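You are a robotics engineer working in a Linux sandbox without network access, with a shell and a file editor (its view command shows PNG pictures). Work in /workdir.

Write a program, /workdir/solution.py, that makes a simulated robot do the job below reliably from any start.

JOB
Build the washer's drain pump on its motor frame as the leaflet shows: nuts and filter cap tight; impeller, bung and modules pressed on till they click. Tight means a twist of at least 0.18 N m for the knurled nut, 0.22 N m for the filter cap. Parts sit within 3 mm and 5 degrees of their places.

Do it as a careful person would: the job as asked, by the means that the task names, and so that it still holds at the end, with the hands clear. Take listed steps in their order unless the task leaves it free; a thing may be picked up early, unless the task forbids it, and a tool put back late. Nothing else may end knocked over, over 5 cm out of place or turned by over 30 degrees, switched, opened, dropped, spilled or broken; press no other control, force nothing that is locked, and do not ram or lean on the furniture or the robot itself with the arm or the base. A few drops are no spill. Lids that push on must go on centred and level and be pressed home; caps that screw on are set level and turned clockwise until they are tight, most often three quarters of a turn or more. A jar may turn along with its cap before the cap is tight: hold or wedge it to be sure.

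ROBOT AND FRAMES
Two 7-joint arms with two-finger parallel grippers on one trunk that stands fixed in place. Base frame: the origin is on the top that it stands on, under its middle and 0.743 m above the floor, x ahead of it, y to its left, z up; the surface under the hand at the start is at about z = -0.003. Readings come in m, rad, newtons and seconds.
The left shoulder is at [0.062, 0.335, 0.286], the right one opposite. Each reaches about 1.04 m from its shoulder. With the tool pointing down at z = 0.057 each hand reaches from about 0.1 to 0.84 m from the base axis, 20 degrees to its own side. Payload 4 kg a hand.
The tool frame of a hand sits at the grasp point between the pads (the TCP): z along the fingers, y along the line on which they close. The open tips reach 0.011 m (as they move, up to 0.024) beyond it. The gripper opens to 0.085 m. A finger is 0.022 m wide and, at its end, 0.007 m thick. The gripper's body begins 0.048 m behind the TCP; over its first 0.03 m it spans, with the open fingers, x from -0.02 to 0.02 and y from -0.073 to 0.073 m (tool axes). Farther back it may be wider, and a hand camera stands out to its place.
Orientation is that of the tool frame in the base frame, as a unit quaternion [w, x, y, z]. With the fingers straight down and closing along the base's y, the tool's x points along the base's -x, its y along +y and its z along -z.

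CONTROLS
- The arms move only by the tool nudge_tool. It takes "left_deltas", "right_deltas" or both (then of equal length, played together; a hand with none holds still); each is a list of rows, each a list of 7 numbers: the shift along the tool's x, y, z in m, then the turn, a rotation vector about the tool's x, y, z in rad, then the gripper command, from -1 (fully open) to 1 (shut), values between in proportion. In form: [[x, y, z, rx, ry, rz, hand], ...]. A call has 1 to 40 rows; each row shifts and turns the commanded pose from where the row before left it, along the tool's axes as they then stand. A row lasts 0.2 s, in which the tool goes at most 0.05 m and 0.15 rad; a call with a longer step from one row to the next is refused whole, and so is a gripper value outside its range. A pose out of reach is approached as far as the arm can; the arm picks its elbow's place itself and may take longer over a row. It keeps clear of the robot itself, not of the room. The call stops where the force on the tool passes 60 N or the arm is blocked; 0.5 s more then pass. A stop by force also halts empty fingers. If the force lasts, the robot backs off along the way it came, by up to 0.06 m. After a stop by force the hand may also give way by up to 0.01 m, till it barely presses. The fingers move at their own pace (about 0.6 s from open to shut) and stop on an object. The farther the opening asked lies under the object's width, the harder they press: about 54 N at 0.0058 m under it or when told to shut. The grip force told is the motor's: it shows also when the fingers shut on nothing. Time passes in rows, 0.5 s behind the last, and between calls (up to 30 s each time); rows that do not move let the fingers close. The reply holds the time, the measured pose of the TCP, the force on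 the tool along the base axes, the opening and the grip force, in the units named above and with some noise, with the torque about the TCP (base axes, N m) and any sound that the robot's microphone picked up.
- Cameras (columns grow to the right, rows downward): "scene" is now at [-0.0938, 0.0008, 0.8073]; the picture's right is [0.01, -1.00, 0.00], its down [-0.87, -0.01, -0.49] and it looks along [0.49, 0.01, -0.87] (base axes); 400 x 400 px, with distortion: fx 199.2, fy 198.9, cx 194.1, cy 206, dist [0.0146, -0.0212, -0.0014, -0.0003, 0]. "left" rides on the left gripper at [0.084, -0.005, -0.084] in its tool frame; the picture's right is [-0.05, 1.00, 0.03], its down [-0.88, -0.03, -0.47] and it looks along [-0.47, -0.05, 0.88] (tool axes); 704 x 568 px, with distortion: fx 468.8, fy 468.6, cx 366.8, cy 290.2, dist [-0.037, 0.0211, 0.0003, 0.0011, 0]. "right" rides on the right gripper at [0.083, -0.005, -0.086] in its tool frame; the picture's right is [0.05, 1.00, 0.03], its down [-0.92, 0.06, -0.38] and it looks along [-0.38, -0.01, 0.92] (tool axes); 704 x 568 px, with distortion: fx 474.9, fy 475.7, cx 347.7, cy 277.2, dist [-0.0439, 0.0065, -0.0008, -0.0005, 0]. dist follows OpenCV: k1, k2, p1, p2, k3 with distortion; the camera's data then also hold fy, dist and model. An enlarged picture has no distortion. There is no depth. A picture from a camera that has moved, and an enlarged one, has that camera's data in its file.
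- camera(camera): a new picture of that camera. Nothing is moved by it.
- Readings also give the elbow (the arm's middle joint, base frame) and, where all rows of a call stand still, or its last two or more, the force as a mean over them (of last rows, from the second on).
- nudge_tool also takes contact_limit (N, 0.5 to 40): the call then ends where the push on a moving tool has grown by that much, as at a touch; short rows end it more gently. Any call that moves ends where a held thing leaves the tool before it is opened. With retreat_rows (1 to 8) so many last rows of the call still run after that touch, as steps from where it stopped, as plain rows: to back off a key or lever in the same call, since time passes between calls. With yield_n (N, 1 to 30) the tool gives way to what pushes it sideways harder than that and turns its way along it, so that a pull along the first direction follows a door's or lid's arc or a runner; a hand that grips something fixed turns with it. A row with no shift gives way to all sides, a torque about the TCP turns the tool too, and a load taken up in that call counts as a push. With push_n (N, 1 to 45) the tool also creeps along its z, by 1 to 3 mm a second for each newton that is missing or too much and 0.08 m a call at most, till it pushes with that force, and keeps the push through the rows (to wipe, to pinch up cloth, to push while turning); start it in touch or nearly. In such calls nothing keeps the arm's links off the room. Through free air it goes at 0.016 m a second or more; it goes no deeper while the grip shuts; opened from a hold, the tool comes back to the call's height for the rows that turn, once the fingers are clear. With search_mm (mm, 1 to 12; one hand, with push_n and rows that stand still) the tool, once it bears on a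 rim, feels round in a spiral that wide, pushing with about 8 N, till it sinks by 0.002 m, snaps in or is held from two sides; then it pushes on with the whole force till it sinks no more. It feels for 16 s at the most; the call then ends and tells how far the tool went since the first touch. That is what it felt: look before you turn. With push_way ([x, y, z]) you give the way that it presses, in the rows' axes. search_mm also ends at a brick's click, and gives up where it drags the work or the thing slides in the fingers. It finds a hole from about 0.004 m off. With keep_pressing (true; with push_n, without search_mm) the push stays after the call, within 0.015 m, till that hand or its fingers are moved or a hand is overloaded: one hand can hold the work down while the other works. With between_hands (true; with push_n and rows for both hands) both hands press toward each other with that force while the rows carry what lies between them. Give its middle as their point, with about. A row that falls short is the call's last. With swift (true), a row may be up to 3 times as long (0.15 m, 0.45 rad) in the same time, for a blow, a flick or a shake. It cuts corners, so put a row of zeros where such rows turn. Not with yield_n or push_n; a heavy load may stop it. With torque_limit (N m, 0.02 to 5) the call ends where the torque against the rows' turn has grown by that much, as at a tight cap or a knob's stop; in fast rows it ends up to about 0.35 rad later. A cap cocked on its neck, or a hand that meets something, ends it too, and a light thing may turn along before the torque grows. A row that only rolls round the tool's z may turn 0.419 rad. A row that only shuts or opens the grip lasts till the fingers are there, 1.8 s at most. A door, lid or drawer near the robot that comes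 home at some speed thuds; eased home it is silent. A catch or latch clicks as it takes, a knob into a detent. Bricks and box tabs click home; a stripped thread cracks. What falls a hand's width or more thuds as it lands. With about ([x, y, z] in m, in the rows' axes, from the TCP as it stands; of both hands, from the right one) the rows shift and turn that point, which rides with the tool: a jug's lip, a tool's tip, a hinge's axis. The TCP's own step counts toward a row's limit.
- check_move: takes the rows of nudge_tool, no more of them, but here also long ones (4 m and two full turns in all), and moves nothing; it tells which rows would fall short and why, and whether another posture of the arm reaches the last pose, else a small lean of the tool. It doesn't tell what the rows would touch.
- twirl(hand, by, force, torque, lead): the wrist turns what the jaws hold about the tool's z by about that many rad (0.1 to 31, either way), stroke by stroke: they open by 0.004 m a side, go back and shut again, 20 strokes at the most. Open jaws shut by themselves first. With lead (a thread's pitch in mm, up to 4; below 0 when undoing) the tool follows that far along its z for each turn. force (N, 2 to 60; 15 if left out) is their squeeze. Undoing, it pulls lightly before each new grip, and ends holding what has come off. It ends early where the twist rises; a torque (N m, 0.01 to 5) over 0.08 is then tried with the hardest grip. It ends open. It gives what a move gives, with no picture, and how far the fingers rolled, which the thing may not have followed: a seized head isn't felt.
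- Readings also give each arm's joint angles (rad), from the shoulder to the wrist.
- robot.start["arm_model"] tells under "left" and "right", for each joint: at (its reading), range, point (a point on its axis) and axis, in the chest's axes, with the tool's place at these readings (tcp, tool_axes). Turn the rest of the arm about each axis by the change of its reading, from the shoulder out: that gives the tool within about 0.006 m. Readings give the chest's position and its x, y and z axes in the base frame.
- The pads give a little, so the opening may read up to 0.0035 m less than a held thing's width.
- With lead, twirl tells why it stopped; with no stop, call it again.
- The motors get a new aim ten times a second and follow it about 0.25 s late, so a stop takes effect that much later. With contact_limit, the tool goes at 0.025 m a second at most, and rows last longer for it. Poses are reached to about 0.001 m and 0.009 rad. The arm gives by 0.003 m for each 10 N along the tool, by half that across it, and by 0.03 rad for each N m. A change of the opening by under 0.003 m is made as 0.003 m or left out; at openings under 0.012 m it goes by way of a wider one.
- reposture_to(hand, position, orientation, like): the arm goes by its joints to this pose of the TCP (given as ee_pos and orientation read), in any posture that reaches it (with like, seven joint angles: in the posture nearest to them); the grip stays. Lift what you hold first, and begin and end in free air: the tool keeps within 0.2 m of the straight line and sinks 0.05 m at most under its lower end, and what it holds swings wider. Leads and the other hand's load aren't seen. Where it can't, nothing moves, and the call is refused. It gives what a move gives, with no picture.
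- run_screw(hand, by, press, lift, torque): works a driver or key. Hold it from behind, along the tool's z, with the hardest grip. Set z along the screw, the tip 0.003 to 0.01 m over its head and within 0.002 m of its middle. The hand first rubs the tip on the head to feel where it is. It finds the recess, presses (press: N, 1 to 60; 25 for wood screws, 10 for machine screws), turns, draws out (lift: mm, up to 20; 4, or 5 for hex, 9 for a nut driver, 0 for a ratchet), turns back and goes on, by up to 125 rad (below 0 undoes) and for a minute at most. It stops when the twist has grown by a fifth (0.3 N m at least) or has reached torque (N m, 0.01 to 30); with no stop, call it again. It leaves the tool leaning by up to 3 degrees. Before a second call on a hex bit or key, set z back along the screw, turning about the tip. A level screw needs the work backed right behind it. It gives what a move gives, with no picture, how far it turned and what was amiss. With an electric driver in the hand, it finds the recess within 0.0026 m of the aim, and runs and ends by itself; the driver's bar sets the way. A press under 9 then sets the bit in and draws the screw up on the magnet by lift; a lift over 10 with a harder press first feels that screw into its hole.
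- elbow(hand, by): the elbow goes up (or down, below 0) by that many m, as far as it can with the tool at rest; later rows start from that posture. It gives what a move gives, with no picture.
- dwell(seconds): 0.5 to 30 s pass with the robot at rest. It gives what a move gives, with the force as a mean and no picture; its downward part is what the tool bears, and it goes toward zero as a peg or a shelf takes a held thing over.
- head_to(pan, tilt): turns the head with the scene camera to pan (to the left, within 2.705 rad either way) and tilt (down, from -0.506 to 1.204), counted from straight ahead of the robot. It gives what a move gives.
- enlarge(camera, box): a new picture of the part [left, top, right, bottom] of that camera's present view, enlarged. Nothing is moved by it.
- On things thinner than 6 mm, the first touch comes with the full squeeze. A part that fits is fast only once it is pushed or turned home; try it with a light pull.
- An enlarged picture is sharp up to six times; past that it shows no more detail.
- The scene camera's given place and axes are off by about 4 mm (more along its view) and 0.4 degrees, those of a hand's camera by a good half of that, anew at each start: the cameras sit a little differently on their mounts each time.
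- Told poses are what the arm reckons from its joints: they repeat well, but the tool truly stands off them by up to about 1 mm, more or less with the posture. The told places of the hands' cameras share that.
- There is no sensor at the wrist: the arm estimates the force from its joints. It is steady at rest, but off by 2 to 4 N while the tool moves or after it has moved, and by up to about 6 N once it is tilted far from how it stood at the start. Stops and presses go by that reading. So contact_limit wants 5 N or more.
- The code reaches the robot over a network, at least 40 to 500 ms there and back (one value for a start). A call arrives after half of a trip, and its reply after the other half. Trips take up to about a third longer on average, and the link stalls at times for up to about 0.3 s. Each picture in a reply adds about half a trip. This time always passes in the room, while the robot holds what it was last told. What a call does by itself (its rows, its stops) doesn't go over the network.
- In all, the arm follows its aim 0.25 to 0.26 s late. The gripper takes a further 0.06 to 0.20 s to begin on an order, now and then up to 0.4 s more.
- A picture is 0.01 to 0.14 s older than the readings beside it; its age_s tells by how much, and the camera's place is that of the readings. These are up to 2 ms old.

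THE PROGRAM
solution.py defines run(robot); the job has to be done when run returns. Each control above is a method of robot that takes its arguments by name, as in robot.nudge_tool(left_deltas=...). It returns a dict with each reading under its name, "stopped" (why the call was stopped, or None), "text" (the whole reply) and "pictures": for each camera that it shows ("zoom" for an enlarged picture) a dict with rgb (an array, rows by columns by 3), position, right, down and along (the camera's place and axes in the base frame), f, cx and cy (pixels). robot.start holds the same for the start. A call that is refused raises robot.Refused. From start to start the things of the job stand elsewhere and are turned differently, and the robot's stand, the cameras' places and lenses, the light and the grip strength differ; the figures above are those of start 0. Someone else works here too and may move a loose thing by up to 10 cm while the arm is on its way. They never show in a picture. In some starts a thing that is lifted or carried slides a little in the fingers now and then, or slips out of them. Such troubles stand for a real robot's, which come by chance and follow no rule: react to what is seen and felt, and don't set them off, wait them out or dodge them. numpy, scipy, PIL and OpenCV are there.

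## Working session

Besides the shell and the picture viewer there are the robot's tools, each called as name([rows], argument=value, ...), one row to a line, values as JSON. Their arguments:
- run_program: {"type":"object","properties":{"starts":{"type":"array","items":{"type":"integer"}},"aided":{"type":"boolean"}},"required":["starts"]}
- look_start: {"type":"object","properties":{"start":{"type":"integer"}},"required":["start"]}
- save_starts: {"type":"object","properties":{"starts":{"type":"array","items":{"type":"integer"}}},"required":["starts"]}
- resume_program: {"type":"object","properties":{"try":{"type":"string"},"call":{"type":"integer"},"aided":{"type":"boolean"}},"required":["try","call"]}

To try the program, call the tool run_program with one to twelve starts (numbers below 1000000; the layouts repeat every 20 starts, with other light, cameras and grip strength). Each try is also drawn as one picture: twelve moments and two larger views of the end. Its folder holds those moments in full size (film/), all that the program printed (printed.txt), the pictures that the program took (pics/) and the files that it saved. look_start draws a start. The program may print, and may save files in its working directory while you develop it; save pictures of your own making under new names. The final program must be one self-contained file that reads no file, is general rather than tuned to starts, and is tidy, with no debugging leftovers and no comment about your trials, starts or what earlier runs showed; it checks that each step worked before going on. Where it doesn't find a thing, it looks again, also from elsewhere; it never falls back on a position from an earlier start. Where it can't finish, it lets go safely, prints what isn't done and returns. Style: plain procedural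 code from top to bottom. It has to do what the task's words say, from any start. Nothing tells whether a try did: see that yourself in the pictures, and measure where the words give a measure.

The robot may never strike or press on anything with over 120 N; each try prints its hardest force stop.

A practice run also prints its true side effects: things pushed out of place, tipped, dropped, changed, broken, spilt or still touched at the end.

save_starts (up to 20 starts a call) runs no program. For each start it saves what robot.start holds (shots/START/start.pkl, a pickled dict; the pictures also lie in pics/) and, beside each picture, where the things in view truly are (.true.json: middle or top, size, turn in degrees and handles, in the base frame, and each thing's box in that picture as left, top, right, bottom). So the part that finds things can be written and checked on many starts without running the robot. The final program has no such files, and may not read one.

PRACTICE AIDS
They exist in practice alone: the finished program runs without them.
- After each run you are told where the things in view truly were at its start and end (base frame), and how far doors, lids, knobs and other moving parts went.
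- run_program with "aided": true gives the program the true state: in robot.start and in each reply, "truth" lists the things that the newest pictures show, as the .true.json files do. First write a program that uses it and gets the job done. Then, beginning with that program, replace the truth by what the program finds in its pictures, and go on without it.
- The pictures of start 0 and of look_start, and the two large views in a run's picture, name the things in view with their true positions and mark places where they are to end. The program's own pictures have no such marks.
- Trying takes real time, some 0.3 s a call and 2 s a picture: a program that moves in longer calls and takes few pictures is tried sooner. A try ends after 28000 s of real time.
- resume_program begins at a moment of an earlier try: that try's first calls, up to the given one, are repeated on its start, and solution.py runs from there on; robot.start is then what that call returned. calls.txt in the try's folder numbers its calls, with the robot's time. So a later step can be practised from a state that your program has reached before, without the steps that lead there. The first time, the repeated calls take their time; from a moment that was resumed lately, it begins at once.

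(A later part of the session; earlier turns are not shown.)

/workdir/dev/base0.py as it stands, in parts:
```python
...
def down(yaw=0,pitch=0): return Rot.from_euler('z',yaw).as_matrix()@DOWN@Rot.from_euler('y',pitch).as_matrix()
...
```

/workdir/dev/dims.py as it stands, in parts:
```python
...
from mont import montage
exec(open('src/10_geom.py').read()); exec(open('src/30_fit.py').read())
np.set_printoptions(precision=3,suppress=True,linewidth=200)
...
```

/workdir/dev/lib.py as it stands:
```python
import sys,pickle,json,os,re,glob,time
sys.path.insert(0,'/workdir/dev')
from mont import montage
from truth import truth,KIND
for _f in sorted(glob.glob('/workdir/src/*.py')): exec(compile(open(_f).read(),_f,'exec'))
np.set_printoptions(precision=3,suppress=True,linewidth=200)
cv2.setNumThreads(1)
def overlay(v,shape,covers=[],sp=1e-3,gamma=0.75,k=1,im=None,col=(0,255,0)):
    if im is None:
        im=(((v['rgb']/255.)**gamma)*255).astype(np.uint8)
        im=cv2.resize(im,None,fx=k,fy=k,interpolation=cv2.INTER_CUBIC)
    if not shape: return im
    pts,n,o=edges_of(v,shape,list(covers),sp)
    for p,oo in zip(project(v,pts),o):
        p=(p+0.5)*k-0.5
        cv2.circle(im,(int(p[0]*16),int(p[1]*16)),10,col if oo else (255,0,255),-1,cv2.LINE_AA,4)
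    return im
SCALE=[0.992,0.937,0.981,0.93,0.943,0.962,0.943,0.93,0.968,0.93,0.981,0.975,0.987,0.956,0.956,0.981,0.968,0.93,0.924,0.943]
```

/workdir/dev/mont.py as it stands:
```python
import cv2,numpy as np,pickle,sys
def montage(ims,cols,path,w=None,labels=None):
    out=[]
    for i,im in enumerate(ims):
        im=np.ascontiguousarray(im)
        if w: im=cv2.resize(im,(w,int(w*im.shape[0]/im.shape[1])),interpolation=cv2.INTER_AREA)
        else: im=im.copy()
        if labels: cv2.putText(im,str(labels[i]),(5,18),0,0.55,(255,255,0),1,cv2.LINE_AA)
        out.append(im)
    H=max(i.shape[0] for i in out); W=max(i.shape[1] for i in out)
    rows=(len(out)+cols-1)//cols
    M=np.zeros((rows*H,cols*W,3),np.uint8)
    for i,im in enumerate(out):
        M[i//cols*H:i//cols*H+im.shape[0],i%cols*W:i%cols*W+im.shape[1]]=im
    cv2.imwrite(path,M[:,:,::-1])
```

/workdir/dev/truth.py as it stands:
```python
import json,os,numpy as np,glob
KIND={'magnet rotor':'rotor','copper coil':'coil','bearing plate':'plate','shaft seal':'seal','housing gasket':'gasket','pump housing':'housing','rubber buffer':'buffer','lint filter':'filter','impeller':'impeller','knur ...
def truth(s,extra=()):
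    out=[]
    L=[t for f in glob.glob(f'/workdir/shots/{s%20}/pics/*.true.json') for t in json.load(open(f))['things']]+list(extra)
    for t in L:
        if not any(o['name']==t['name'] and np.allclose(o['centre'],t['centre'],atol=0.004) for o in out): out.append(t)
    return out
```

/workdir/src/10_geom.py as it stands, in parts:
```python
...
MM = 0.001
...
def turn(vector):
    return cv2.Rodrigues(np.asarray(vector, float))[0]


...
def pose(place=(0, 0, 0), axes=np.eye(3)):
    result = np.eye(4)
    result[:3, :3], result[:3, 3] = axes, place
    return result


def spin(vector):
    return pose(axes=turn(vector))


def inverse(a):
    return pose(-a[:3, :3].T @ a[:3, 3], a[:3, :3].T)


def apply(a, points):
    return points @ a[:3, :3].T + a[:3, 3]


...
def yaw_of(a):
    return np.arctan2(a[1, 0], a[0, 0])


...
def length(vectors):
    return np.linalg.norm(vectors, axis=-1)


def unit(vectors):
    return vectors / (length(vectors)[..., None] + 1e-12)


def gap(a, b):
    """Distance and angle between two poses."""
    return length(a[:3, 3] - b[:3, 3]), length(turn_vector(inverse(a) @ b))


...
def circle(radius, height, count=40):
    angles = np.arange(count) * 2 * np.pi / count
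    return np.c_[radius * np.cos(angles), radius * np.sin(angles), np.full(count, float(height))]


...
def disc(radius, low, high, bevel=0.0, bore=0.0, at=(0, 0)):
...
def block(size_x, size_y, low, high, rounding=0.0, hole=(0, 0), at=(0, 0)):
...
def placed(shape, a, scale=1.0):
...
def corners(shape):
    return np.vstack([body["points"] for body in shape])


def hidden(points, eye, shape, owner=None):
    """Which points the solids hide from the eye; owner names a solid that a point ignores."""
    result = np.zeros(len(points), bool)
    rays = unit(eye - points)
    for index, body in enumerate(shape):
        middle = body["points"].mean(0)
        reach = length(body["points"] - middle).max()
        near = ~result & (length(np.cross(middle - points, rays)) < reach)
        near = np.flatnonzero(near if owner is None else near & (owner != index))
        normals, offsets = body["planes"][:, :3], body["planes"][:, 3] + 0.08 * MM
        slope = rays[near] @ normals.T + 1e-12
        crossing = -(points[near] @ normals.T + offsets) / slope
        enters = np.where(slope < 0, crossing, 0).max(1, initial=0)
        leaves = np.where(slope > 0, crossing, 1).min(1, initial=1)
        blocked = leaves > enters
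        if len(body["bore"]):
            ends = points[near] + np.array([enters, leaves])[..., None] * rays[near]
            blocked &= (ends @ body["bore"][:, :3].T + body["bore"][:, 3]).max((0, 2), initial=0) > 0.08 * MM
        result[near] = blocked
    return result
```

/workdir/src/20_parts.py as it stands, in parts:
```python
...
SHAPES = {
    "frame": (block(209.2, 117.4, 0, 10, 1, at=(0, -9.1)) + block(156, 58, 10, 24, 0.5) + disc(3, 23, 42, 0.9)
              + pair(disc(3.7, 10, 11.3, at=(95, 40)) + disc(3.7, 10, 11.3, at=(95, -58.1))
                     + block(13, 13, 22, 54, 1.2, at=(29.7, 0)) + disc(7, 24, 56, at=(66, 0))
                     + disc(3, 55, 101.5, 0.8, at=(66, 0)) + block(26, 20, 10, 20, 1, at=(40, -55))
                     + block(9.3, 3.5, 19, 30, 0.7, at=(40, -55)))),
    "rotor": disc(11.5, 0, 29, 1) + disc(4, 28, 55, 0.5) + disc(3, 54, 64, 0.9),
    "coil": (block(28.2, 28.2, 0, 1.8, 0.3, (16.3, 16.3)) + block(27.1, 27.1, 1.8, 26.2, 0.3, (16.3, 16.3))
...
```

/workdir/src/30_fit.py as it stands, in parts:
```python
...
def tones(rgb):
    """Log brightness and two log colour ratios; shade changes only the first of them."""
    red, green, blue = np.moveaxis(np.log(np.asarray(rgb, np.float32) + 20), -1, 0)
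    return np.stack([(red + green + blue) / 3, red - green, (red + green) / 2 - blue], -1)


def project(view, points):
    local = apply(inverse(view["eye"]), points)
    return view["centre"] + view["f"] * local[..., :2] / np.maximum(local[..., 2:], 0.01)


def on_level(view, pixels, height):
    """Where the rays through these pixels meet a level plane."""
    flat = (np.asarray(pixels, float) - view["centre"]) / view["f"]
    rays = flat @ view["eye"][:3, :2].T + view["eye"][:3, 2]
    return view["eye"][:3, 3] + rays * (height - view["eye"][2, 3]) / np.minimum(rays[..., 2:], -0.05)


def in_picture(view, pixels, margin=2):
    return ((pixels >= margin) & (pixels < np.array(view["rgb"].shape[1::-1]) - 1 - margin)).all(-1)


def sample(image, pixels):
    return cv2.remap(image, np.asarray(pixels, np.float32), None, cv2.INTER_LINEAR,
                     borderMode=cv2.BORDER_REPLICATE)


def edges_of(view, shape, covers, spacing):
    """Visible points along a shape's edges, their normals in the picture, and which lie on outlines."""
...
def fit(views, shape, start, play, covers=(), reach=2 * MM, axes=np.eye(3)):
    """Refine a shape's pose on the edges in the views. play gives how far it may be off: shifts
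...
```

View /workdir/tmp/a.png

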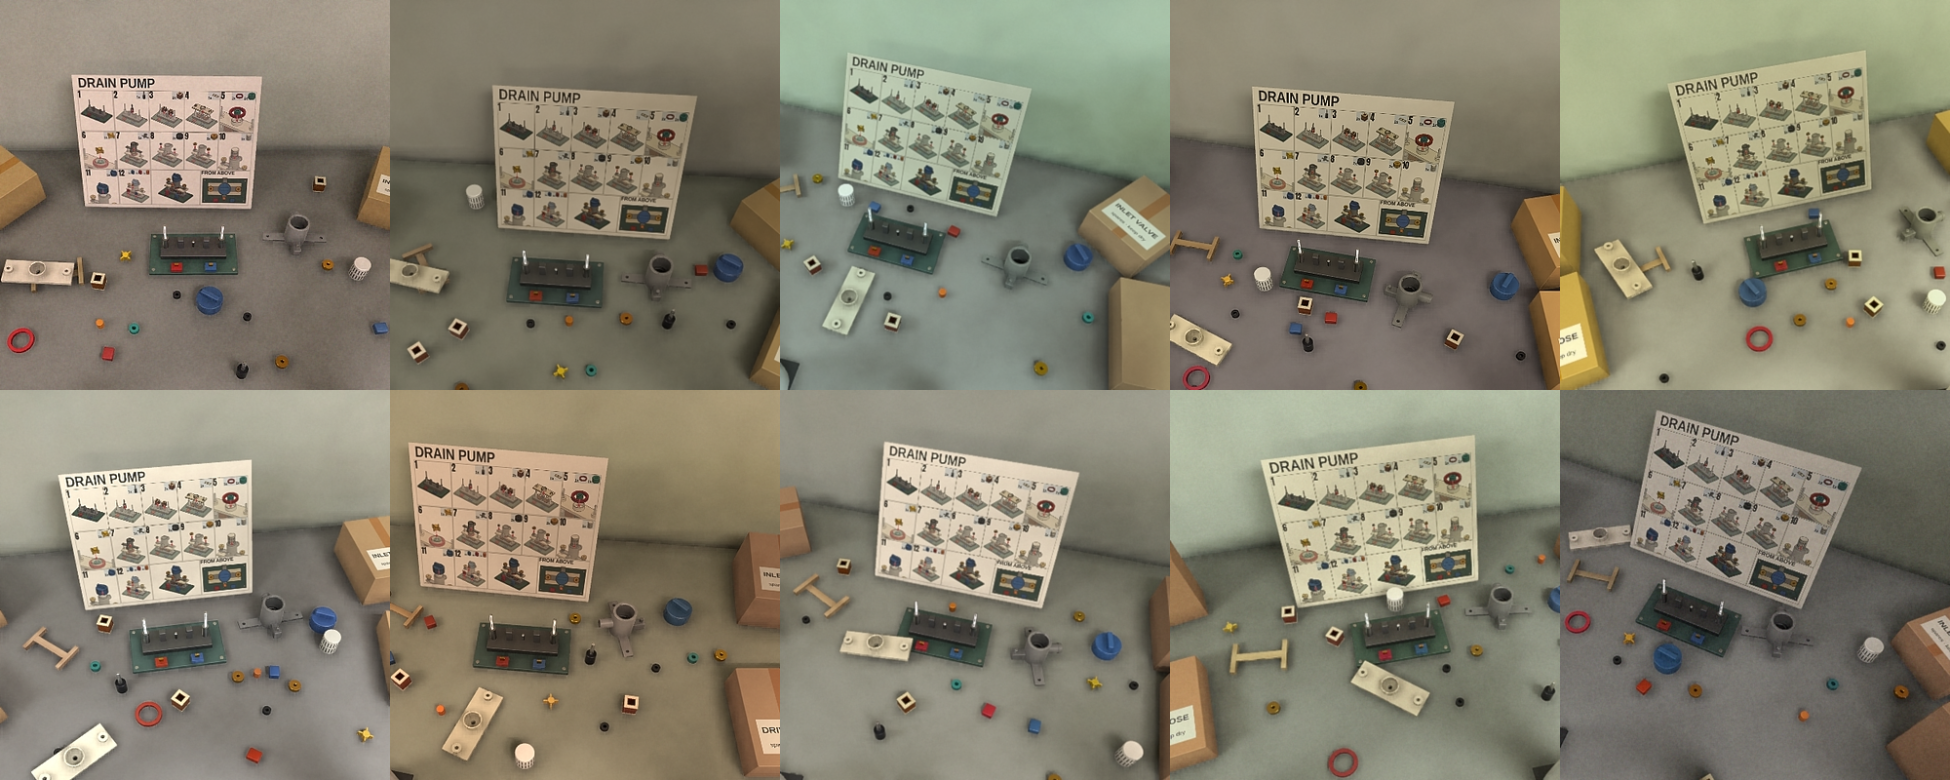

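```bash
cd /workdir && python - <<'EOF'
s=open('src/20_parts.py').read()
s=s.replace('''    "rotor": disc(11.5''','''    "leaflet": placed(block(424, 322, -6, 0, at=(0, 161)), pose(4 * Z, turn(np.radians(55) * X))),
    "rotor": disc(11.5''')
s=s.rstrip('\n')+'''

# Ranges of hue (degrees), colour strength and brightness, all taken against the bench top.
PAINTS = {
    "red": ((5, 42), (0.33, 9), (-9, 9)),
    "copper": ((25, 62), (0.3, 9), (-9, -0.1)),
    "orange": ((48, 70), (0.48, 9), (-9, 9)),
    "yellow": ((72, 96), (0.3, 9), (-9, 9)),
    "brass": ((62, 92), (0.35, 9), (-9, 9)),
    "green": ((140, 220), (0.1, 0.5), (-9, -0.2)),
    "teal": ((188, 222), (0.28, 9), (-9, 9)),
    "blue": ((226, 260), (0.25, 9), (-9, 9)),
    "card": ((35, 90), (0.2, 9), (-9, 9)),
    "black": ((-99, 999), (-9, 0.17), (-9, -0.42)),
    "white": ((-99, 999), (-9, 0.3), (0.14, 9)),
    "grey": ((-99, 999), (-9, 0.14), (-9, 0.2)),
}

# Per kind: its paints, its count, and after what share of a turn it looks the same (0 if round).
KINDS = {
    "frame": dict(paints="green black", count=1, period=1),
    "leaflet": dict(paints="white", count=1, period=1),
    "plate": dict(paints="white", count=1, period=1 / 2),
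    "cap": dict(paints="blue", count=1, period=1 / 2),
    "gasket": dict(paints="red", count=1, period=0),
    "filter": dict(paints="white", count=1, period=0),
    "coil": dict(paints="white copper", count=2, period=1 / 4),
    "housing": dict(paints="black", count=1, period=1),
    "rotor": dict(paints="black", count=1, period=0),
    "impeller": dict(paints="yellow", count=1, period=1 / 4),
    "nut": dict(paints="brass", count=2, period=0),
    "capacitor": dict(paints="blue", count=1, period=1 / 2),
    "cut-out": dict(paints="red", count=1, period=1 / 2),
    "seal": dict(paints="teal", count=1, period=0),
    "buffer": dict(paints="black", count=2, period=0),
    "bung": dict(paints="orange", count=1, period=0),
}


'''
open('src/20_parts.py','w').write(s)
EOF
cat > src/35_find.py <<'EOF'
# ---------------------------------------------------------------- finding things on the bench

world = {}


def shape_of(kind, a=np.eye(4)):
    return placed(SHAPES[kind], a, world["scale"] * MM)


def grid(xs, ys):
    return np.stack(np.meshgrid(xs, ys), -1)


def against_bench(view):
    """Hue, colour strength and brightness of each pixel, taken against the bench top round it."""
    height, width = view["rgb"].shape[:2]
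    small = view["tones"][4::8, 4::8]
    spots = on_level(view, grid(range(4, width, 8), range(4, height, 8)), world["level"])
    inside = 0.02 + ((np.abs(spots[..., 0] - 0.35) < 0.33) & (np.abs(spots[..., 1]) < 0.5))
    inside = inside * (small[..., 0] > np.percentile(small[..., 0], 70) - 0.7)
    tint = np.array([0.03, 0.1])
    for spread in (0.15, 0.1, 0.07, 0.05, 0.04):
        weights = inside * np.exp(-0.5 * (length(small[..., 1:] - tint) / spread) ** 2) + 1e-9
        tint = np.average(small[..., 1:].reshape(-1, 2), 0, weights.ravel())
    light = np.median(small[..., 0][weights > 0.3 * weights.max()])
    blur = min(0.07 * view["f"] / 8 / np.median(length(spots - view["eye"][:3, 3])), 40)
    for _ in range(3):
        share = weights * np.exp(-0.5 * ((small[..., 0] - light) / 0.2) ** 2) + 1e-9
        light = cv2.GaussianBlur(share * small[..., 0], (0, 0), blur) / cv2.GaussianBlur(share, (0, 0), blur)
    colour = view["tones"][..., 1:] - np.float32(tint)
    return np.dstack([np.degrees(np.arctan2(colour[..., 1], colour[..., 0])) % 360, length(colour),
                      view["tones"][..., 0] - cv2.resize(np.float32(light), (width, height))])


def painted(view, paints):
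    """How well each pixel agrees with one of these paints (0 to 1)."""
    if "colours" not in view:
        view["colours"] = against_bench(view)
    if paints not in view:
        ranges = np.float32([PAINTS[name] for name in paints.split()])
        inside = [(np.minimum(view["colours"] - low, high - view["colours"]) / np.float32([10, 0.1, 0.16])).min(-1)
                  for low, high in ranges.transpose(0, 2, 1)]
        view[paints] = np.uint8(255 * np.clip(0.5 + np.max(inside, 0), 0, 1))
    return view[paints] / np.float32(255)


def covered(view, pixels, shape, distance=2.0):
    """Which pixels show the shape within that distance of the camera."""
    eye = view["eye"][:3, 3]
    rays = unit((pixels - view["centre"]) / view["f"] @ view["eye"][:3, :2].T + view["eye"][:3, 2])
    return hidden(eye + min(distance, 0.99) * rays, eye, shape)


def match(view, shape, poses, spread, paints, covers):
    """The poses, each shifted on the bench by up to spread to where its edges fit best; best first."""
    size = length(np.ptp(corners(shape), axis=0))
    middle = apply(poses[0], corners(shape).mean(0))
    pixel = length(middle - view["eye"][:3, 3]) / view["f"]
    step = max(1.0, min(size / 30, 0.001 + size / 80) / pixel)
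    slack = int(spread / pixel / step) + 1
    half = int(1.1 * size / pixel / step) + slack
    origin = project(view, middle) - half * step
    window = origin + step * grid(range(2 * half + 1), range(2 * half + 1))
    patch = sample(cv2.blur(view["tones"], (int(step) | 1,) * 2), window) * np.float32([1, 1.3, 1.3])
    slope_y, slope_x = np.gradient(patch, axis=(0, 1))
    field = ((slope_x + 1j * slope_y) ** 2).sum(-1)
    field *= 1 / (np.abs(field) + 0.3 * ndimage.maximum_filter(np.abs(field), 5) + 0.025 ** 2)
    if paints:
        field *= 0.4 + 0.6 * ndimage.maximum_filter(sample(painted(view, paints), window), 5)
    shifts = grid(range(-slack, slack + 1), range(-slack, slack + 1)).reshape(-1, 2)
    found = []
    for guess in poses:
        points, normals, outline = edges_of(view, placed(shape, guess), covers, 2 * pixel * step)
        cells = np.clip(np.int32((project(view, points) - origin) / step + 0.5), slack, 2 * half - slack)
        weights = (0.3 + 0.7 * outline) * (normals[:, 0] - 1j * normals[:, 1]) ** 2
        scores = (field.ravel()[(shifts[:, None] + cells) @ [1, 2 * half + 1]] @ weights).real
        place = on_level(view, project(view, middle) + step * shifts[scores.argmax()], middle[2])
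        found.append((scores.max() / (np.abs(weights).sum() + 8), pose(place - middle) @ guess))
    return [guess for _, guess in sorted(found, key=lambda entry: -entry[0])]


def paint_share(view, shape, paints, covers):
    """How much better the paints fill the shape's outline than its surroundings, and how much of it shows."""
    outline = project(view, corners(shape))
    low, high = outline.min(0) - 0.15 * np.ptp(outline, axis=0), outline.max(0) + 0.15 * np.ptp(outline, axis=0)
    pixels = grid(*np.linspace(low, high, 28).T).reshape(-1, 2)
    inside = covered(view, pixels, shape)
    seen = in_picture(view, pixels) & ~covered(view, pixels, covers + view["fingers"],
                                               length(corners(shape).mean(0) - view["eye"][:3, 3]))
    values = sample(painted(view, paints), pixels[None])[0]
    shares = [(values * part).sum() / (part.sum() + 3) for part in (seen & inside, seen & ~inside)]
    return shares[0] - 0.7 * shares[1], (seen & inside).sum() / (inside.sum() + 1)


def resting(kind, place, down, yaw):
    """The pose of a part that lies on the bench with this direction of its own down, its middle over the place."""
    axis = np.cross(down, -Z) if abs(down[2]) < 0.99 else X
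    axes = turn(yaw * Z) @ turn(unit(axis) * np.arccos(-unit(down)[2]))
    points = corners(shape_of(kind))
    middle = axes @ (points[:, 2].max() / 2 * Z)
    return pose([*(place - middle)[:2], world["level"] - (points @ axes[2]).min()], axes)


def stances(kind, place, downs):
    """Poses in which a part may lie at the place."""
    step = min(0.26, 0.012 / length(np.ptp(corners(shape_of(kind)), axis=0)))
    return [resting(kind, place, down, yaw) for down in downs
            for yaw in np.arange(0, 2 * np.pi * (KINDS[kind]["period"] if abs(down[2]) > 0.99 else 1) + 0.01, step)]


def locate(view, kind, poses, spread, covers=()):
    """The pose near one of the given ones at which the view shows the part best, and a score (0 to 1)."""
    shape, paints, covers = shape_of(kind), KINDS[kind]["paints"], list(covers)
    size = length(np.ptp(corners(shape), axis=0))
    lift, tilt = (6 * MM, 0.1) if kind == "plate" else (0.3 * MM, 0.003)
    best = poses[0], 0.0
    for guess in match(view, shape, poses, spread, None if kind == "housing" else paints, covers)[:2]:
        found, support = fit([view], shape, guess, [5 * MM, 5 * MM, lift, tilt, tilt, 0.15], covers, MM + size / 50)
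        share, seen = paint_share(view, placed(shape, found), paints, covers)
        score = support * np.clip(share / (0.1 if kind == "housing" else 0.5), 0, 1) * min(1, 2 * seen)
        if score > best[1]:
            best = found, score
    return best


def seen_from_above(views, paints, height, covers, cell):
    """Spots of a level grid over the bench, and the paint that each view shows there (NaN if it does not)."""
    spots = grid(np.arange(-0.05, 0.9, cell), np.arange(-0.8, 0.8, cell))
    spots = np.dstack([spots, np.full(spots.shape[:2], world["level"] + height)])
    layers = []
    for view in views:
        image = painted(view, paints)
        for body in covers + view["fingers"]:
            cv2.fillConvexPoly(image, cv2.convexHull(np.int32(project(view, body["points"]))), np.nan)
        pixels = project(view, spots)
        layers.append(np.where(in_picture(view, pixels), sample(image, pixels), np.nan))
    return spots, np.array(layers)


def likely_places(views, kind, covers, count):
    """Places where the views show a patch of the part's paint and size; likeliest first."""
    size = np.ptp(corners(shape_of(kind)), axis=0) if kind != "housing" else np.array([0.03, 0.03, 0.07])
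    spots, layers = seen_from_above(views, KINDS[kind]["paints"], min(0.7 * size[2], 0.05), covers, 3 * MM)
    paint = np.nansum(layers, 0) / (np.isfinite(layers).sum(0) + 0.5)
    width = size[:2].min() / (3 * MM)
    merit = ndimage.gaussian_filter(paint, width / 3) - ndimage.gaussian_filter(paint, width)
    peaks = (merit == ndimage.maximum_filter(merit, int(width) | 1)) & (merit > 0.03)
    return spots[peaks][np.argsort(-merit[peaks])[:count]]


def clarity(view, place, covers):
    """How well a view shows what lies round a place."""
    points = place + circle(0.025, 0, 8)
    seen = in_picture(view, project(view, points)) & ~hidden(points, view["eye"][:3, 3], covers + view["fingers"])
    return seen.mean() ** 2 * view["f"] / length(place - view["eye"][:3, 3])


def search(views, kind, downs, covers, count):
    """Up to count poses at which the views agree on such a part, with their scores; best first."""
    found = []
    for place in likely_places(views, kind, covers, count + 4):
        best = sorted(views, key=lambda view: -clarity(view, place, covers))[:3]
        spread = 0.006 + min(0.25 * np.ptp(corners(shape_of(kind))), 0.03)
        sightings = [locate(view, kind, stances(kind, place, downs), spread, covers) for view in best[:2]]
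        where, score = max(sightings, key=lambda entry: entry[1])
        if score > 0.3:
            scores = sorted(locate(view, kind, [where], 3 * MM, covers)[1] for view in best)
            found.append((where, (scores[-1] + scores[-min(2, len(scores))]) / 2))
    kept = []
    for where, score in sorted(found, key=lambda entry: -entry[1]):
        if all(gap(where, taken)[0] > 0.012 for taken, _ in kept):
            kept.append((where, score))
    return kept


EOF
cat > dev/t2.py <<'EOF'
exec(open('/workdir/dev/lib.py').read())
ims=[]
for s in (1,2,3,4,8,10,11,14,15,16):
    L,T=pickle.load(open(f'runs/008_start{s}/shots.pkl','rb')); T=truth(s,T)
    v=L[0]; v['tones']=cv2.GaussianBlur(tones(v['rgb']),(0,0),0.8)
    world.update(scale=0.96,level=-0.003)
    t=time.time()
    r=search([v],'frame',[-Z],[],1)
    F=r[0][0]
    world.update(scale=SCALE[s])
    Lf,sc=locate(v,'leaflet',[F@pose([0,0.1,0],turn(a*Z)) for a in np.arange(-0.2,0.21,0.04)],0.05)
    rel=inverse(F)@Lf
    print(s,[(np.round(a[:3,3],3).tolist(),round(np.degrees(yaw_of(a))),round(b,2)) for a,b in r],round(time.time()-t,1),rel[:3,3]/SCALE[s],round(np.degrees(yaw_of(rel)),1),round(sc,2))
    ims.append(overlay(v,shape_of('frame',F)+shape_of('leaflet',Lf),sp=5e-3))
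montage(ims,5,'tmp/a.png',390)
EOF
python dev/t2.py
```

```text
1 [([0.504, 0.011, -0.004], -87, np.float64(0.68))] 5.2 [ 0.     0.107 -0.   ] -11.5 0.0
2 [([0.44, 0.068, -0.002], -88, np.float64(0.82))] 5.3 [ 0.037  0.073 -0.001] 0.7 0.53
3 [([0.442, 0.176, -0.004], -94, np.float64(0.76))] 6.3 [ 0.003  0.113 -0.002] 2.7 0.2
4 [([0.469, 0.086, -0.005], -97, np.float64(0.78))] 6.8 [ 0.     0.106 -0.   ] -11.5 0.0
8 [([0.489, -0.091, -0.004], -84, np.float64(0.82))] 6.7 [0.    0.103 0.   ] -11.5 0.0
10 [([0.487, 0.036, -0.003], 96, np.float64(0.4))] 6.2 [0.05  0.158 0.   ] 11.1 0.05
11 [([0.454, 0.147, -0.001], -83, np.float64(0.8))] 6.7 [ 0.     0.103 -0.   ] -11.5 0.0
14 [([0.481, 0.08, -0.003], -94, np.float64(0.79))] 6.3 [ 0.     0.105 -0.   ] -11.5 0.0
15 [([0.474, -0.084, -0.002], -90, np.float64(0.69))] 6.5 [ 0.     0.102 -0.   ] -11.5 0.0
16 [([0.433, 0.15, -0.002], -95, np.float64(0.84))] 3.9 [0.01  0.113 0.   ] 0.4 0.69
```

```bash
cd /workdir && python - <<'EOF'
s=open('src/35_find.py').read()
s=s.replace('''    return [guess for _, guess in sorted(found, key=lambda entry: -entry[0])]
''','''    return distinct(found, 9, 0.4)
''').replace('''        found.append((scores.max() / (np.abs(weights).sum() + 8), pose(place - middle) @ guess))''','''        found.append((pose(place - middle) @ guess, scores.max() / (np.abs(weights).sum() + 8)))''')
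s=s.replace('''def match(''','''def distinct(found, distance, angle):
    """The (pose, score) entries, best first, without those that lie near a better one."""
    kept = []
    for where, score in sorted(found, key=lambda entry: -entry[1])[:30]:
        if not any(np.less(gap(where, better), (distance, angle)).all() for better, _ in kept):
            kept.append((where, score))
    return kept


def match(''')
s=s[:s.index("    kept = []\n    for where, score in sorted(found, key=lambda entry: -entry[1]):")]+"    return distinct(found, 0.012, 9)\n\n\n"
s=s.replace('''    for guess in match(view, shape, poses, spread, None if kind == "housing" else paints, covers)[:2]:''','''    fill = KINDS[kind].get("fill", 0.5)
    for guess, _ in match(view, shape, poses, spread, fill > 0.2 and paints, covers)[:2]:''')
s=s.replace('''np.clip(share / (0.1 if kind == "housing" else 0.5), 0, 1)''','''(np.clip(share / fill, 0, 1) if fill else 1)''')
s=s.replace("step = min(0.26, 0.012 / length(np.ptp(corners(shape_of(kind)), axis=0)))","step = np.clip(0.016 / np.ptp(corners(shape_of(kind))), 0.1, 0.27)")
open('src/35_find.py','w').write(s)
s=open('src/20_parts.py').read()
s=s.replace('''"leaflet": dict(paints="white", count=1, period=1)''','''"leaflet": dict(paints="white", fill=0, count=1, period=1)''').replace('''"housing": dict(paints="black", count''','''"housing": dict(paints="black", fill=0.1, count''')
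open('src/20_parts.py','w').write(s)
EOF
python dev/t2.py
```

```text
1 [([0.5, 0.012, -0.003], -82, np.float64(0.66))] 3.0 [0.    0.107 0.   ] -11.5 0.0
2 [([0.44, 0.068, -0.002], -88, np.float64(0.82))] 3.0 [-0.     0.102 -0.   ] -11.5 0.0
3 [([0.442, 0.176, -0.005], -95, np.float64(0.76))] 3.6 [ 0.003  0.113 -0.002] 2.9 0.53
4 [([0.469, 0.087, -0.005], -96, np.float64(0.79))] 3.6 [-0.     0.106 -0.   ] -11.5 0.0
8 [([0.489, -0.091, -0.004], -84, np.float64(0.82))] 3.7 [ 0.     0.103 -0.   ] -11.5 0.0
10 [([0.487, 0.036, -0.003], 96, np.float64(0.4))] 3.7 [0.058 0.055 0.004] 1.0 0.23
11 [([0.454, 0.147, -0.001], -83, np.float64(0.8))] 3.9 [ 0.     0.103 -0.   ] -11.5 0.0
14 [([0.481, 0.08, -0.003], -94, np.float64(0.79))] 3.8 [ 0.     0.105 -0.   ] -11.5 0.0
15 [([0.474, -0.084, -0.002], -90, np.float64(0.69))] 3.6 [0.    0.102 0.   ] -11.5 0.0
16 [([0.433, 0.15, -0.002], -95, np.float64(0.84))] 2.3 [0.01  0.113 0.   ] 0.4 0.69
```

View /workdir/tmp/a.png

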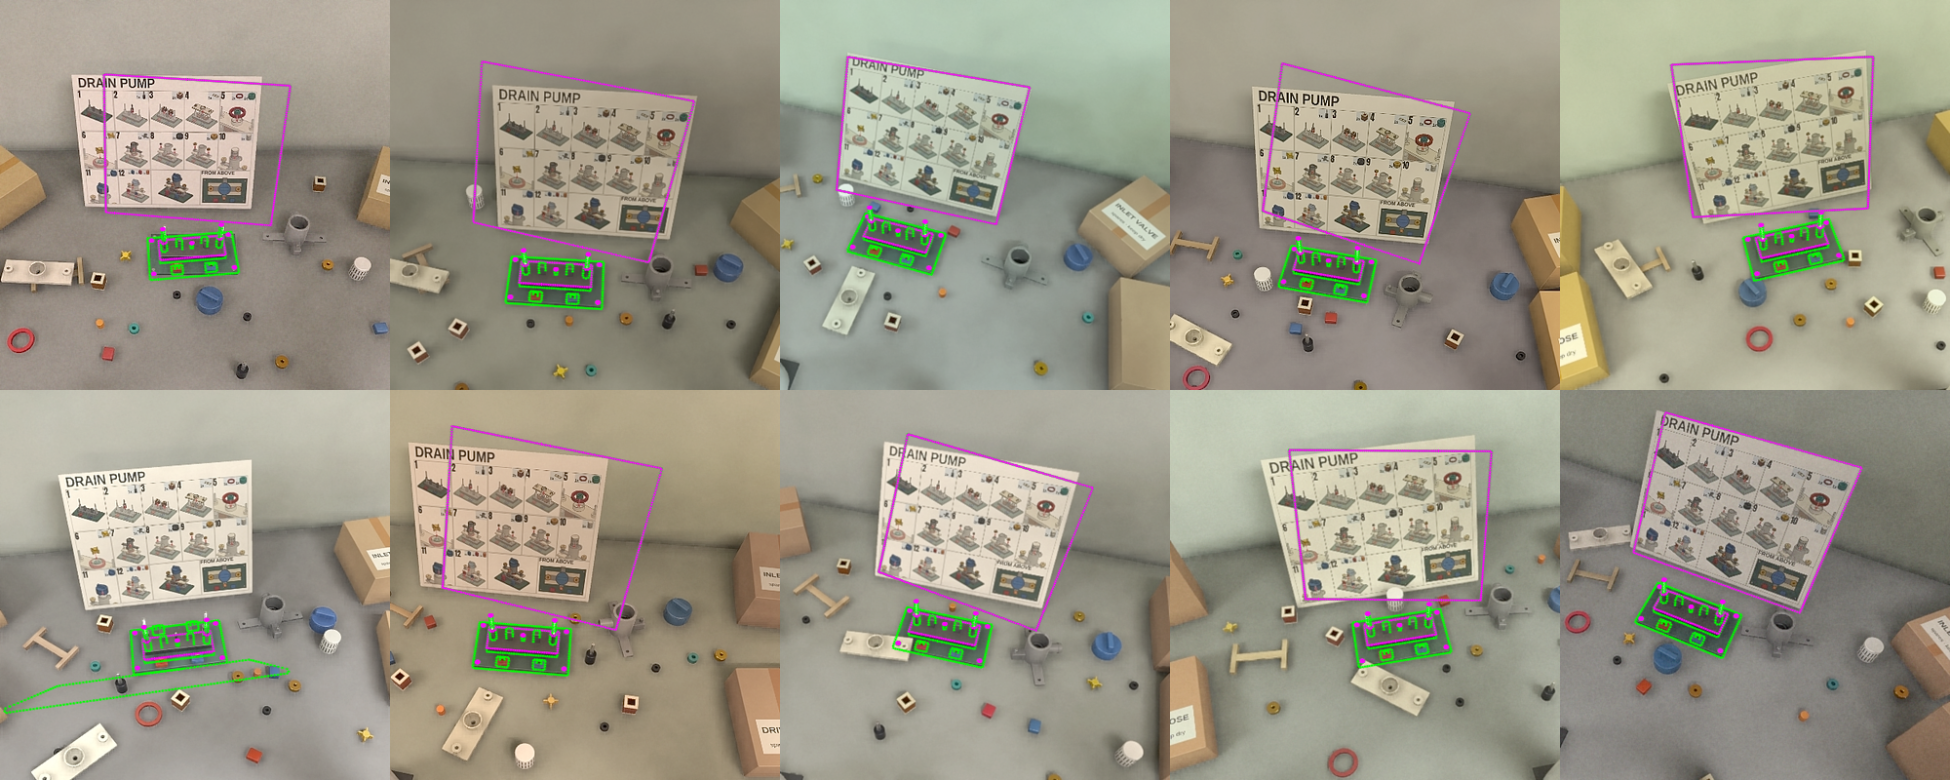

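```bash
cd /workdir && python - <<'EOF'
s=open('src/10_geom.py').read()
s=s.replace("leaves = np.where(slope > 0, crossing, 1).min(1, initial=1)","leaves = np.where(slope > 0, crossing, 9).min(1, initial=9)")
open('src/10_geom.py','w').write(s)
s=open('src/35_find.py').read()
s=s.replace("min(distance, 0.99) * rays","distance * rays")
s=s.replace('''    size = np.ptp(corners(shape_of(kind)), axis=0) if kind != "housing" else np.array([0.03, 0.03, 0.07])
    spots, layers = seen_from_above(views, KINDS[kind]["paints"], min(0.7 * size[2], 0.05), covers, 3 * MM)
''','''    width, height = KINDS[kind]["patch"]
    spots, layers = seen_from_above(views, KINDS[kind]["paints"], height * MM, covers, 3 * MM)
''').replace('''    width = size[:2].min() / (3 * MM)
    merit = ndimage.gaussian_filter(paint, width / 3) - ndimage.gaussian_filter(paint, width)
    peaks = (merit == ndimage.maximum_filter(merit, int(width) | 1)) & (merit > 0.03)
''','''    merit = ndimage.gaussian_filter(paint, width / 9) - ndimage.gaussian_filter(paint, width / 3)
    peaks = (merit == ndimage.maximum_filter(merit, width // 3 | 1)) & (merit > max(0.02, 0.2 * merit.max()))
''')
open('src/35_find.py','w').write(s)
s=open('src/20_parts.py').read()
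s=s[:s.index("# Per kind")]+'''# Per kind: its paints and the least share of its outline that they fill, the width and height
# of the patch that they make from above, and the share of a turn after which it looks the same.
KINDS = {
    "frame": dict(paints="green black", fill=0.5, patch=(130, 16), period=1),
    "leaflet": dict(paints="white", fill=0, patch=(300, 130), period=1),
    "plate": dict(paints="white", fill=0.5, patch=(90, 12), period=1 / 2),
    "cap": dict(paints="blue", fill=0.5, patch=(58, 22), period=1 / 2),
    "gasket": dict(paints="red", fill=0.5, patch=(62, 5), period=0),
    "filter": dict(paints="white", fill=0.4, patch=(38, 42), period=0),
    "coil": dict(paints="white copper", fill=0.5, patch=(30, 20), period=1 / 4),
    "housing": dict(paints="black", fill=0.1, patch=(34, 52), period=1),
    "rotor": dict(paints="black", fill=0.5, patch=(23, 18), period=0),
    "impeller": dict(paints="yellow", fill=0.5, patch=(22, 10), period=1 / 4),
    "nut": dict(paints="brass", fill=0.5, patch=(26, 12), period=0),
    "capacitor": dict(paints="blue", fill=0.5, patch=(23, 10), period=1 / 2),
    "cut-out": dict(paints="red", fill=0.5, patch=(23, 10), period=1 / 2),
    "seal": dict(paints="teal", fill=0.5, patch=(22, 7), period=0),
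    "buffer": dict(paints="black", fill=0.5, patch=(18, 6), period=0),
    "bung": dict(paints="orange", fill=0.5, patch=(16, 12), period=0),
}


'''
open('src/20_parts.py','w').write(s)
EOF
sed -i 's/for a in np.arange(-0.2,0.21,0.04)\],0.05)/for a in np.arange(-0.2,0.21,0.03)],0.13)/' dev/t2.py; python dev/t2.py
```

```text
1 [([0.504, 0.011, -0.004], -87, np.float64(0.74))] 2.4 [-0.055  0.132 -0.006] -0.6 0.74
2 [([0.44, 0.068, -0.002], -88, np.float64(0.82))] 3.1 [ 0.063  0.132 -0.002] -1.8 0.45
3 [([0.442, 0.176, -0.004], -94, np.float64(0.76))] 2.4 [ 0.003  0.113 -0.002] 2.7 0.53
4 [([0.469, 0.086, -0.005], -97, np.float64(0.78))] 1.7 [ 0.025  0.074 -0.003] 7.7 0.42
8 [([0.489, -0.091, -0.004], -84, np.float64(0.82))] 3.1 [ 0.026  0.089 -0.004] 2.0 0.61
10 [([0.506, 0.038, -0.002], -83, np.float64(0.69))] 3.7 [-0.     0.147 -0.007] 3.5 0.57
11 [([0.454, 0.147, -0.001], -83, np.float64(0.8))] 3.1 [-0.07   0.142 -0.002] -1.2 0.46
14 [([0.481, 0.08, -0.003], -94, np.float64(0.79))] 1.0 [ 0.     0.107 -0.003] -0.5 0.72
15 [([0.474, -0.084, -0.002], -90, np.float64(0.69))] 2.3 [ 0.01   0.125 -0.005] 0.6 0.75
16 [([0.433, 0.15, -0.002], -95, np.float64(0.84))] 1.0 [0.01  0.113 0.   ] 0.4 0.69
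```

View /workdir/tmp/a.png

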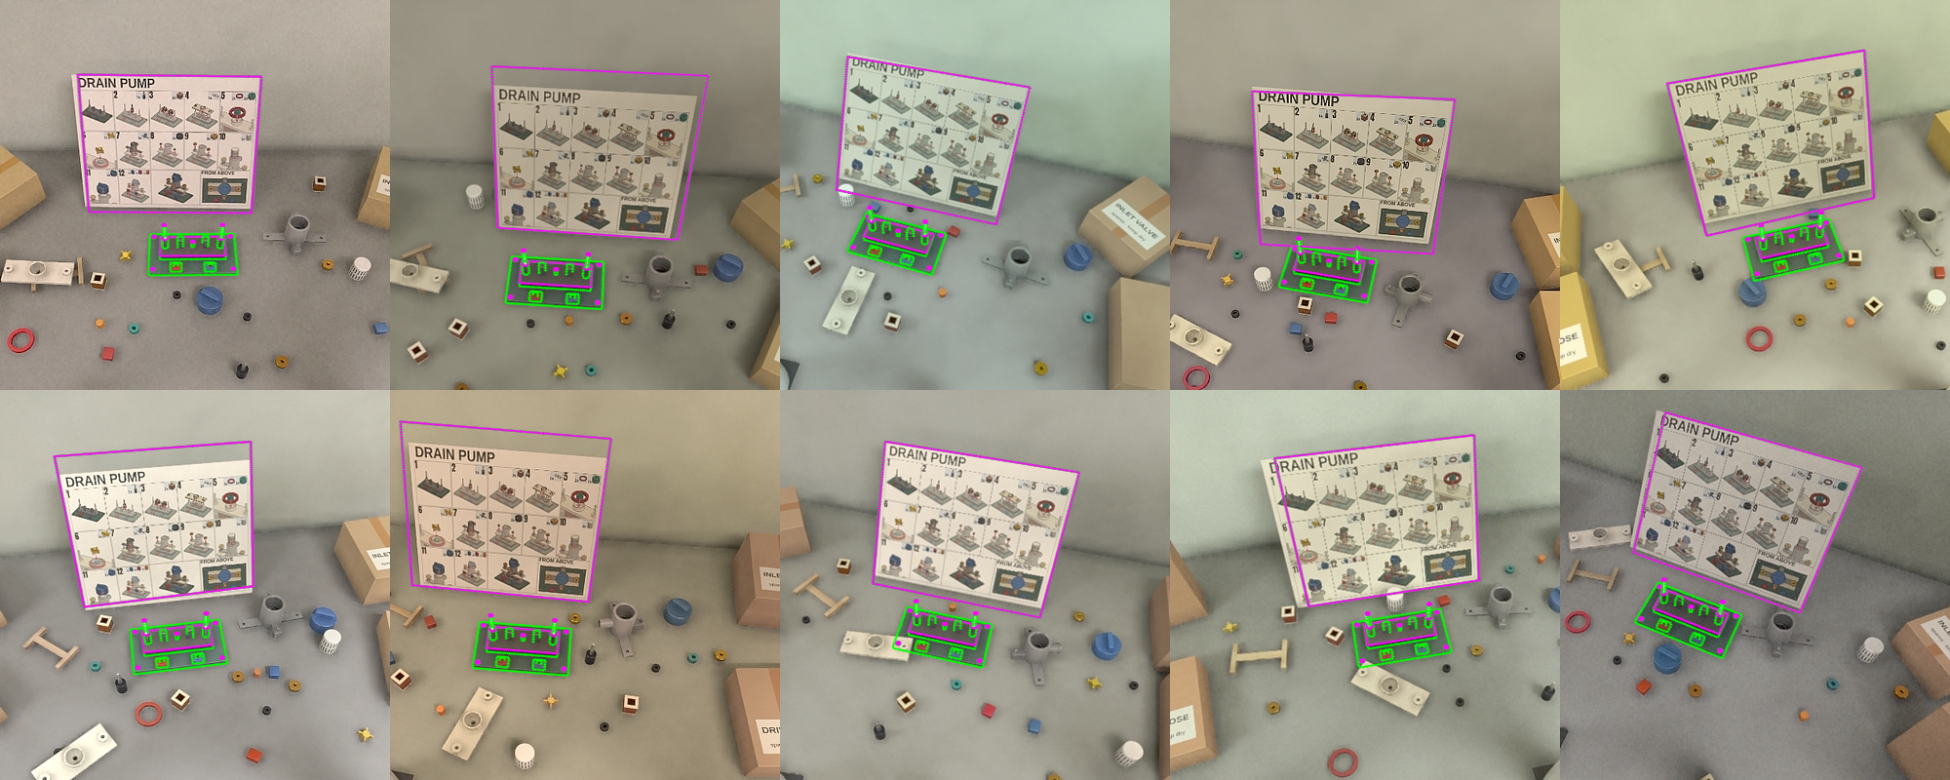

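```bash
cd /workdir && cat > dev/t3.py <<'EOF'
exec(open('/workdir/dev/lib.py').read())
s=8
L,T=pickle.load(open(f'runs/008_start{s}/shots.pkl','rb'))
world.update(scale=0.974,level=-0.007)
C=pose([0.703,-0.089,-0.007],turn(np.radians(-84)*Z))
box=placed(block(413,190,0,261),C,MM)
ims=[overlay(v,box,sp=5e-3) for v in (L[3],L[4],L[5],L[9],L[10])]+[overlay(L[0],box,sp=5e-3,k=1.4)]
montage(ims,3,'tmp/a.png')
EOF
python dev/t3.py
```

```text
(no output)
```

View /workdir/tmp/a.png

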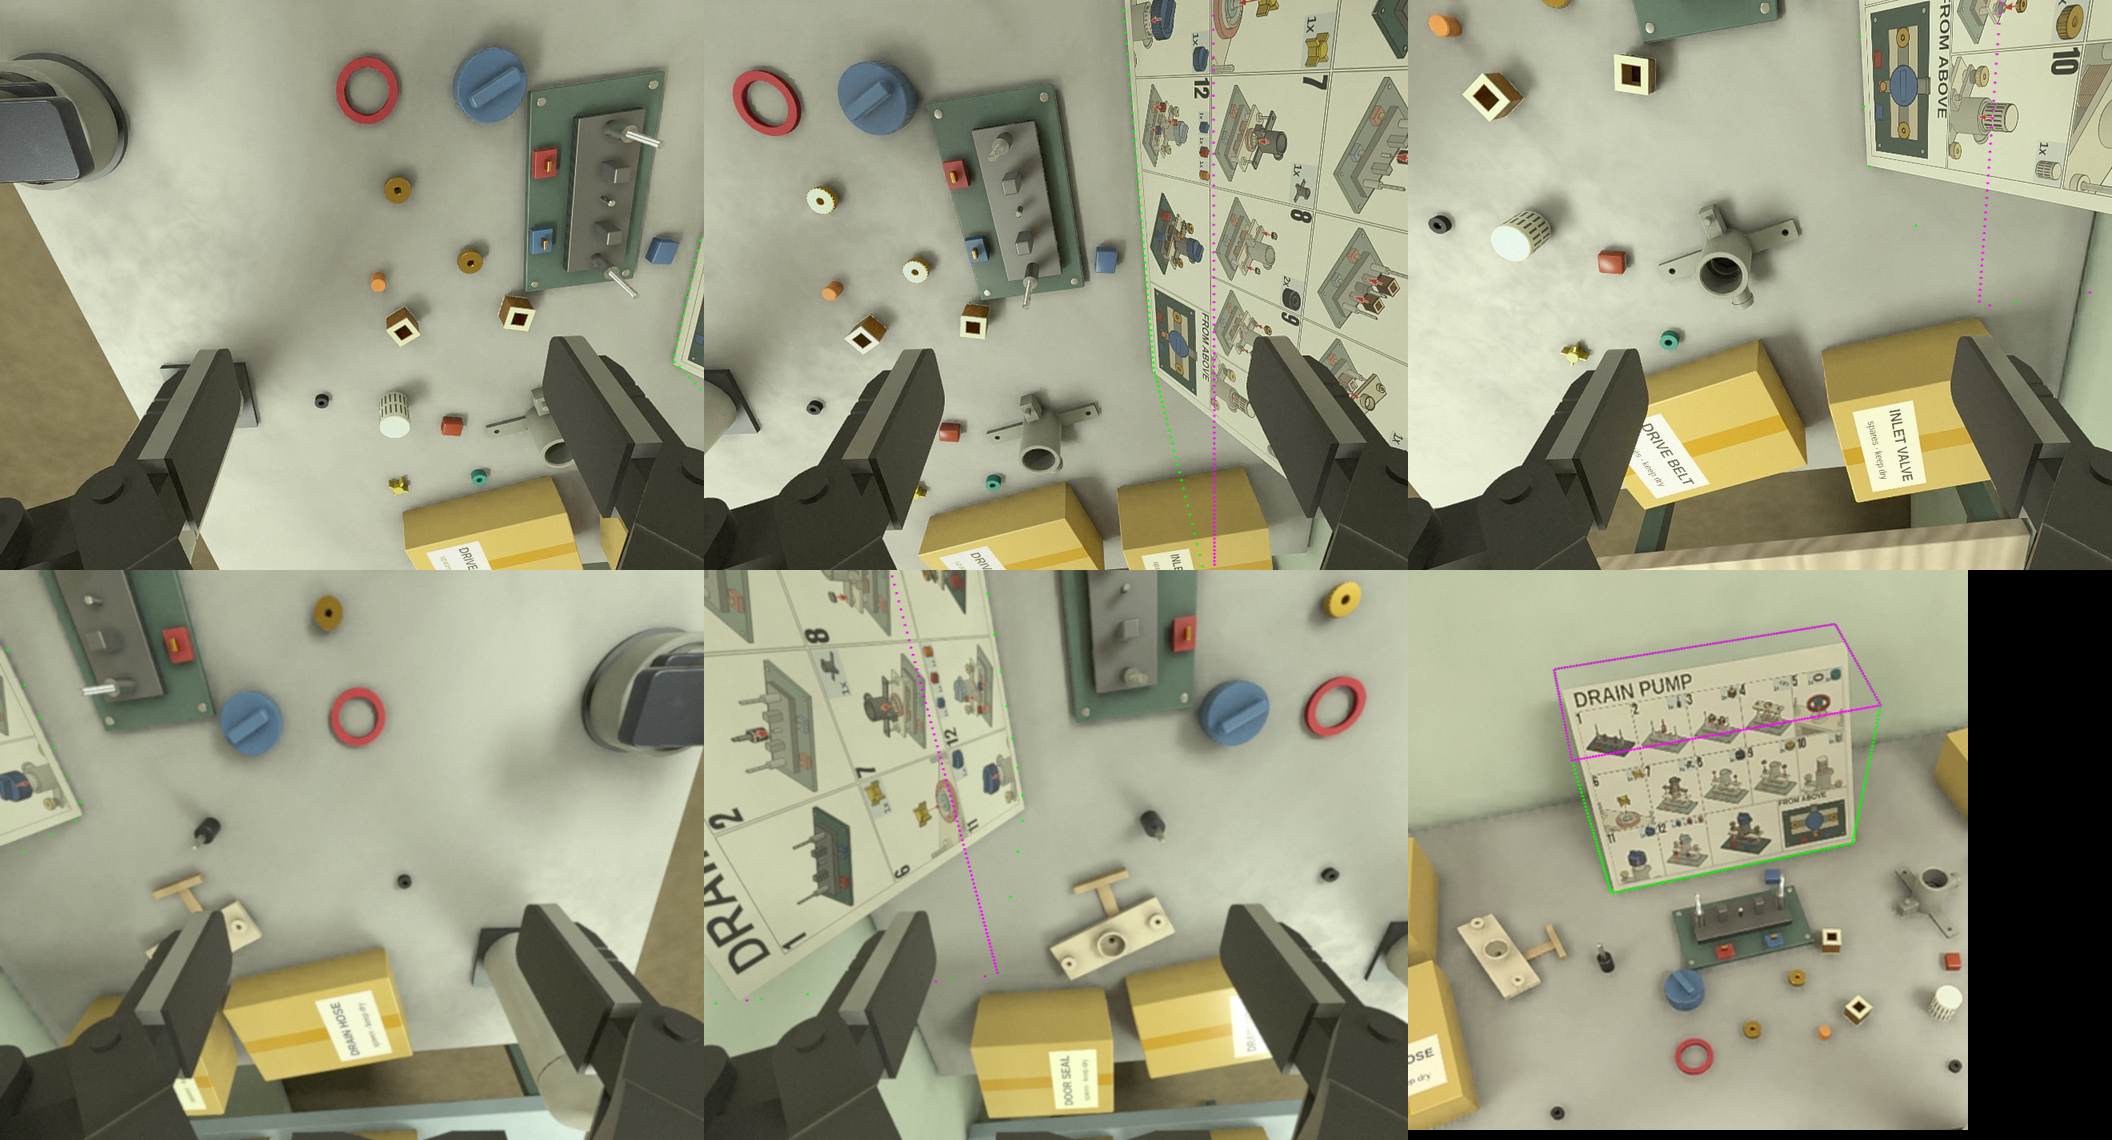

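```bash
cd /workdir && cat > dev/t3.py <<'EOF'
exec(open('/workdir/dev/lib.py').read())
D=[]
for s in (1,2,3,4,8,10,11,14,15,16):
    L,T=pickle.load(open(f'runs/008_start{s}/shots.pkl','rb'))
    v=L[0]; v['tones']=cv2.GaussianBlur(tones(v['rgb']),(0,0),0.8)
    lev=np.median([t['foot_top_z'][0] for t in T if 'foot_top_z' in t])
    world.update(scale=SCALE[s],level=lev)
    D.append((s,v,search([v],'frame',[-Z],[],1)[0][0],lev))
for ang,sl in ((60,306),(62,302),(62,298),(64,297)):
    SHAPES['leaflet']=placed(block(424, sl, -4, 0, at=(0, sl/2)), pose(2 * Z, turn(np.radians(ang) * X)))
    out=[];ims=[]
    for s,v,F,lev in D:
        world.update(scale=SCALE[s],level=lev)
        Lf=F@pose([0,0.12,0])
        for spread in (0.13,0.03):
            Lf,sc=locate(v,'leaflet',[Lf@spin(a*Z) for a in np.arange(-0.15,0.16,0.03)],spread)
        rel=inverse(F)@Lf; out.append([*rel[:3,3]/SCALE[s],np.degrees(yaw_of(rel)),sc]); ims.append(overlay(v,shape_of('frame',F)+shape_of('leaflet',Lf),sp=5e-3))
    print(ang,sl,np.array(out)[:,4])
    if sl==302: print(np.array(out).T); montage(ims,5,'tmp/a.png',390)
EOF
python dev/t3.py
```

```text
60 306 [0.673 0.539 0.938 0.975 0.938 0.485 0.53  0.979 0.536 0.675]
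62 302 [0.56  0.588 0.793 0.976 0.938 0.756 0.459 0.981 0.565 0.639]
[[-0.065  0.046  0.001  0.011  0.024  0.005 -0.07   0.001 -0.013  0.012]
 [ 0.152  0.146  0.141  0.112  0.114  0.138  0.127  0.124  0.124  0.161]
 [ 0.003 -0.012  0.001 -0.003  0.008 -0.01  -0.004  0.012 -0.001 -0.001]
 [ 4.12  -2.512  0.67   4.69  -0.203  0.565  4.16  -0.182  1.126 -0.99 ]
 [ 0.56   0.588  0.793  0.976  0.938  0.756  0.459  0.981  0.565  0.639]]
62 298 [0.623 0.713 0.737 0.873 0.792 0.769 0.749 0.777 0.599 0.642]
64 297 [0.617 0.735 0.705 0.649 0.65  0.766 0.745 0.681 0.63  0.65 ]
```

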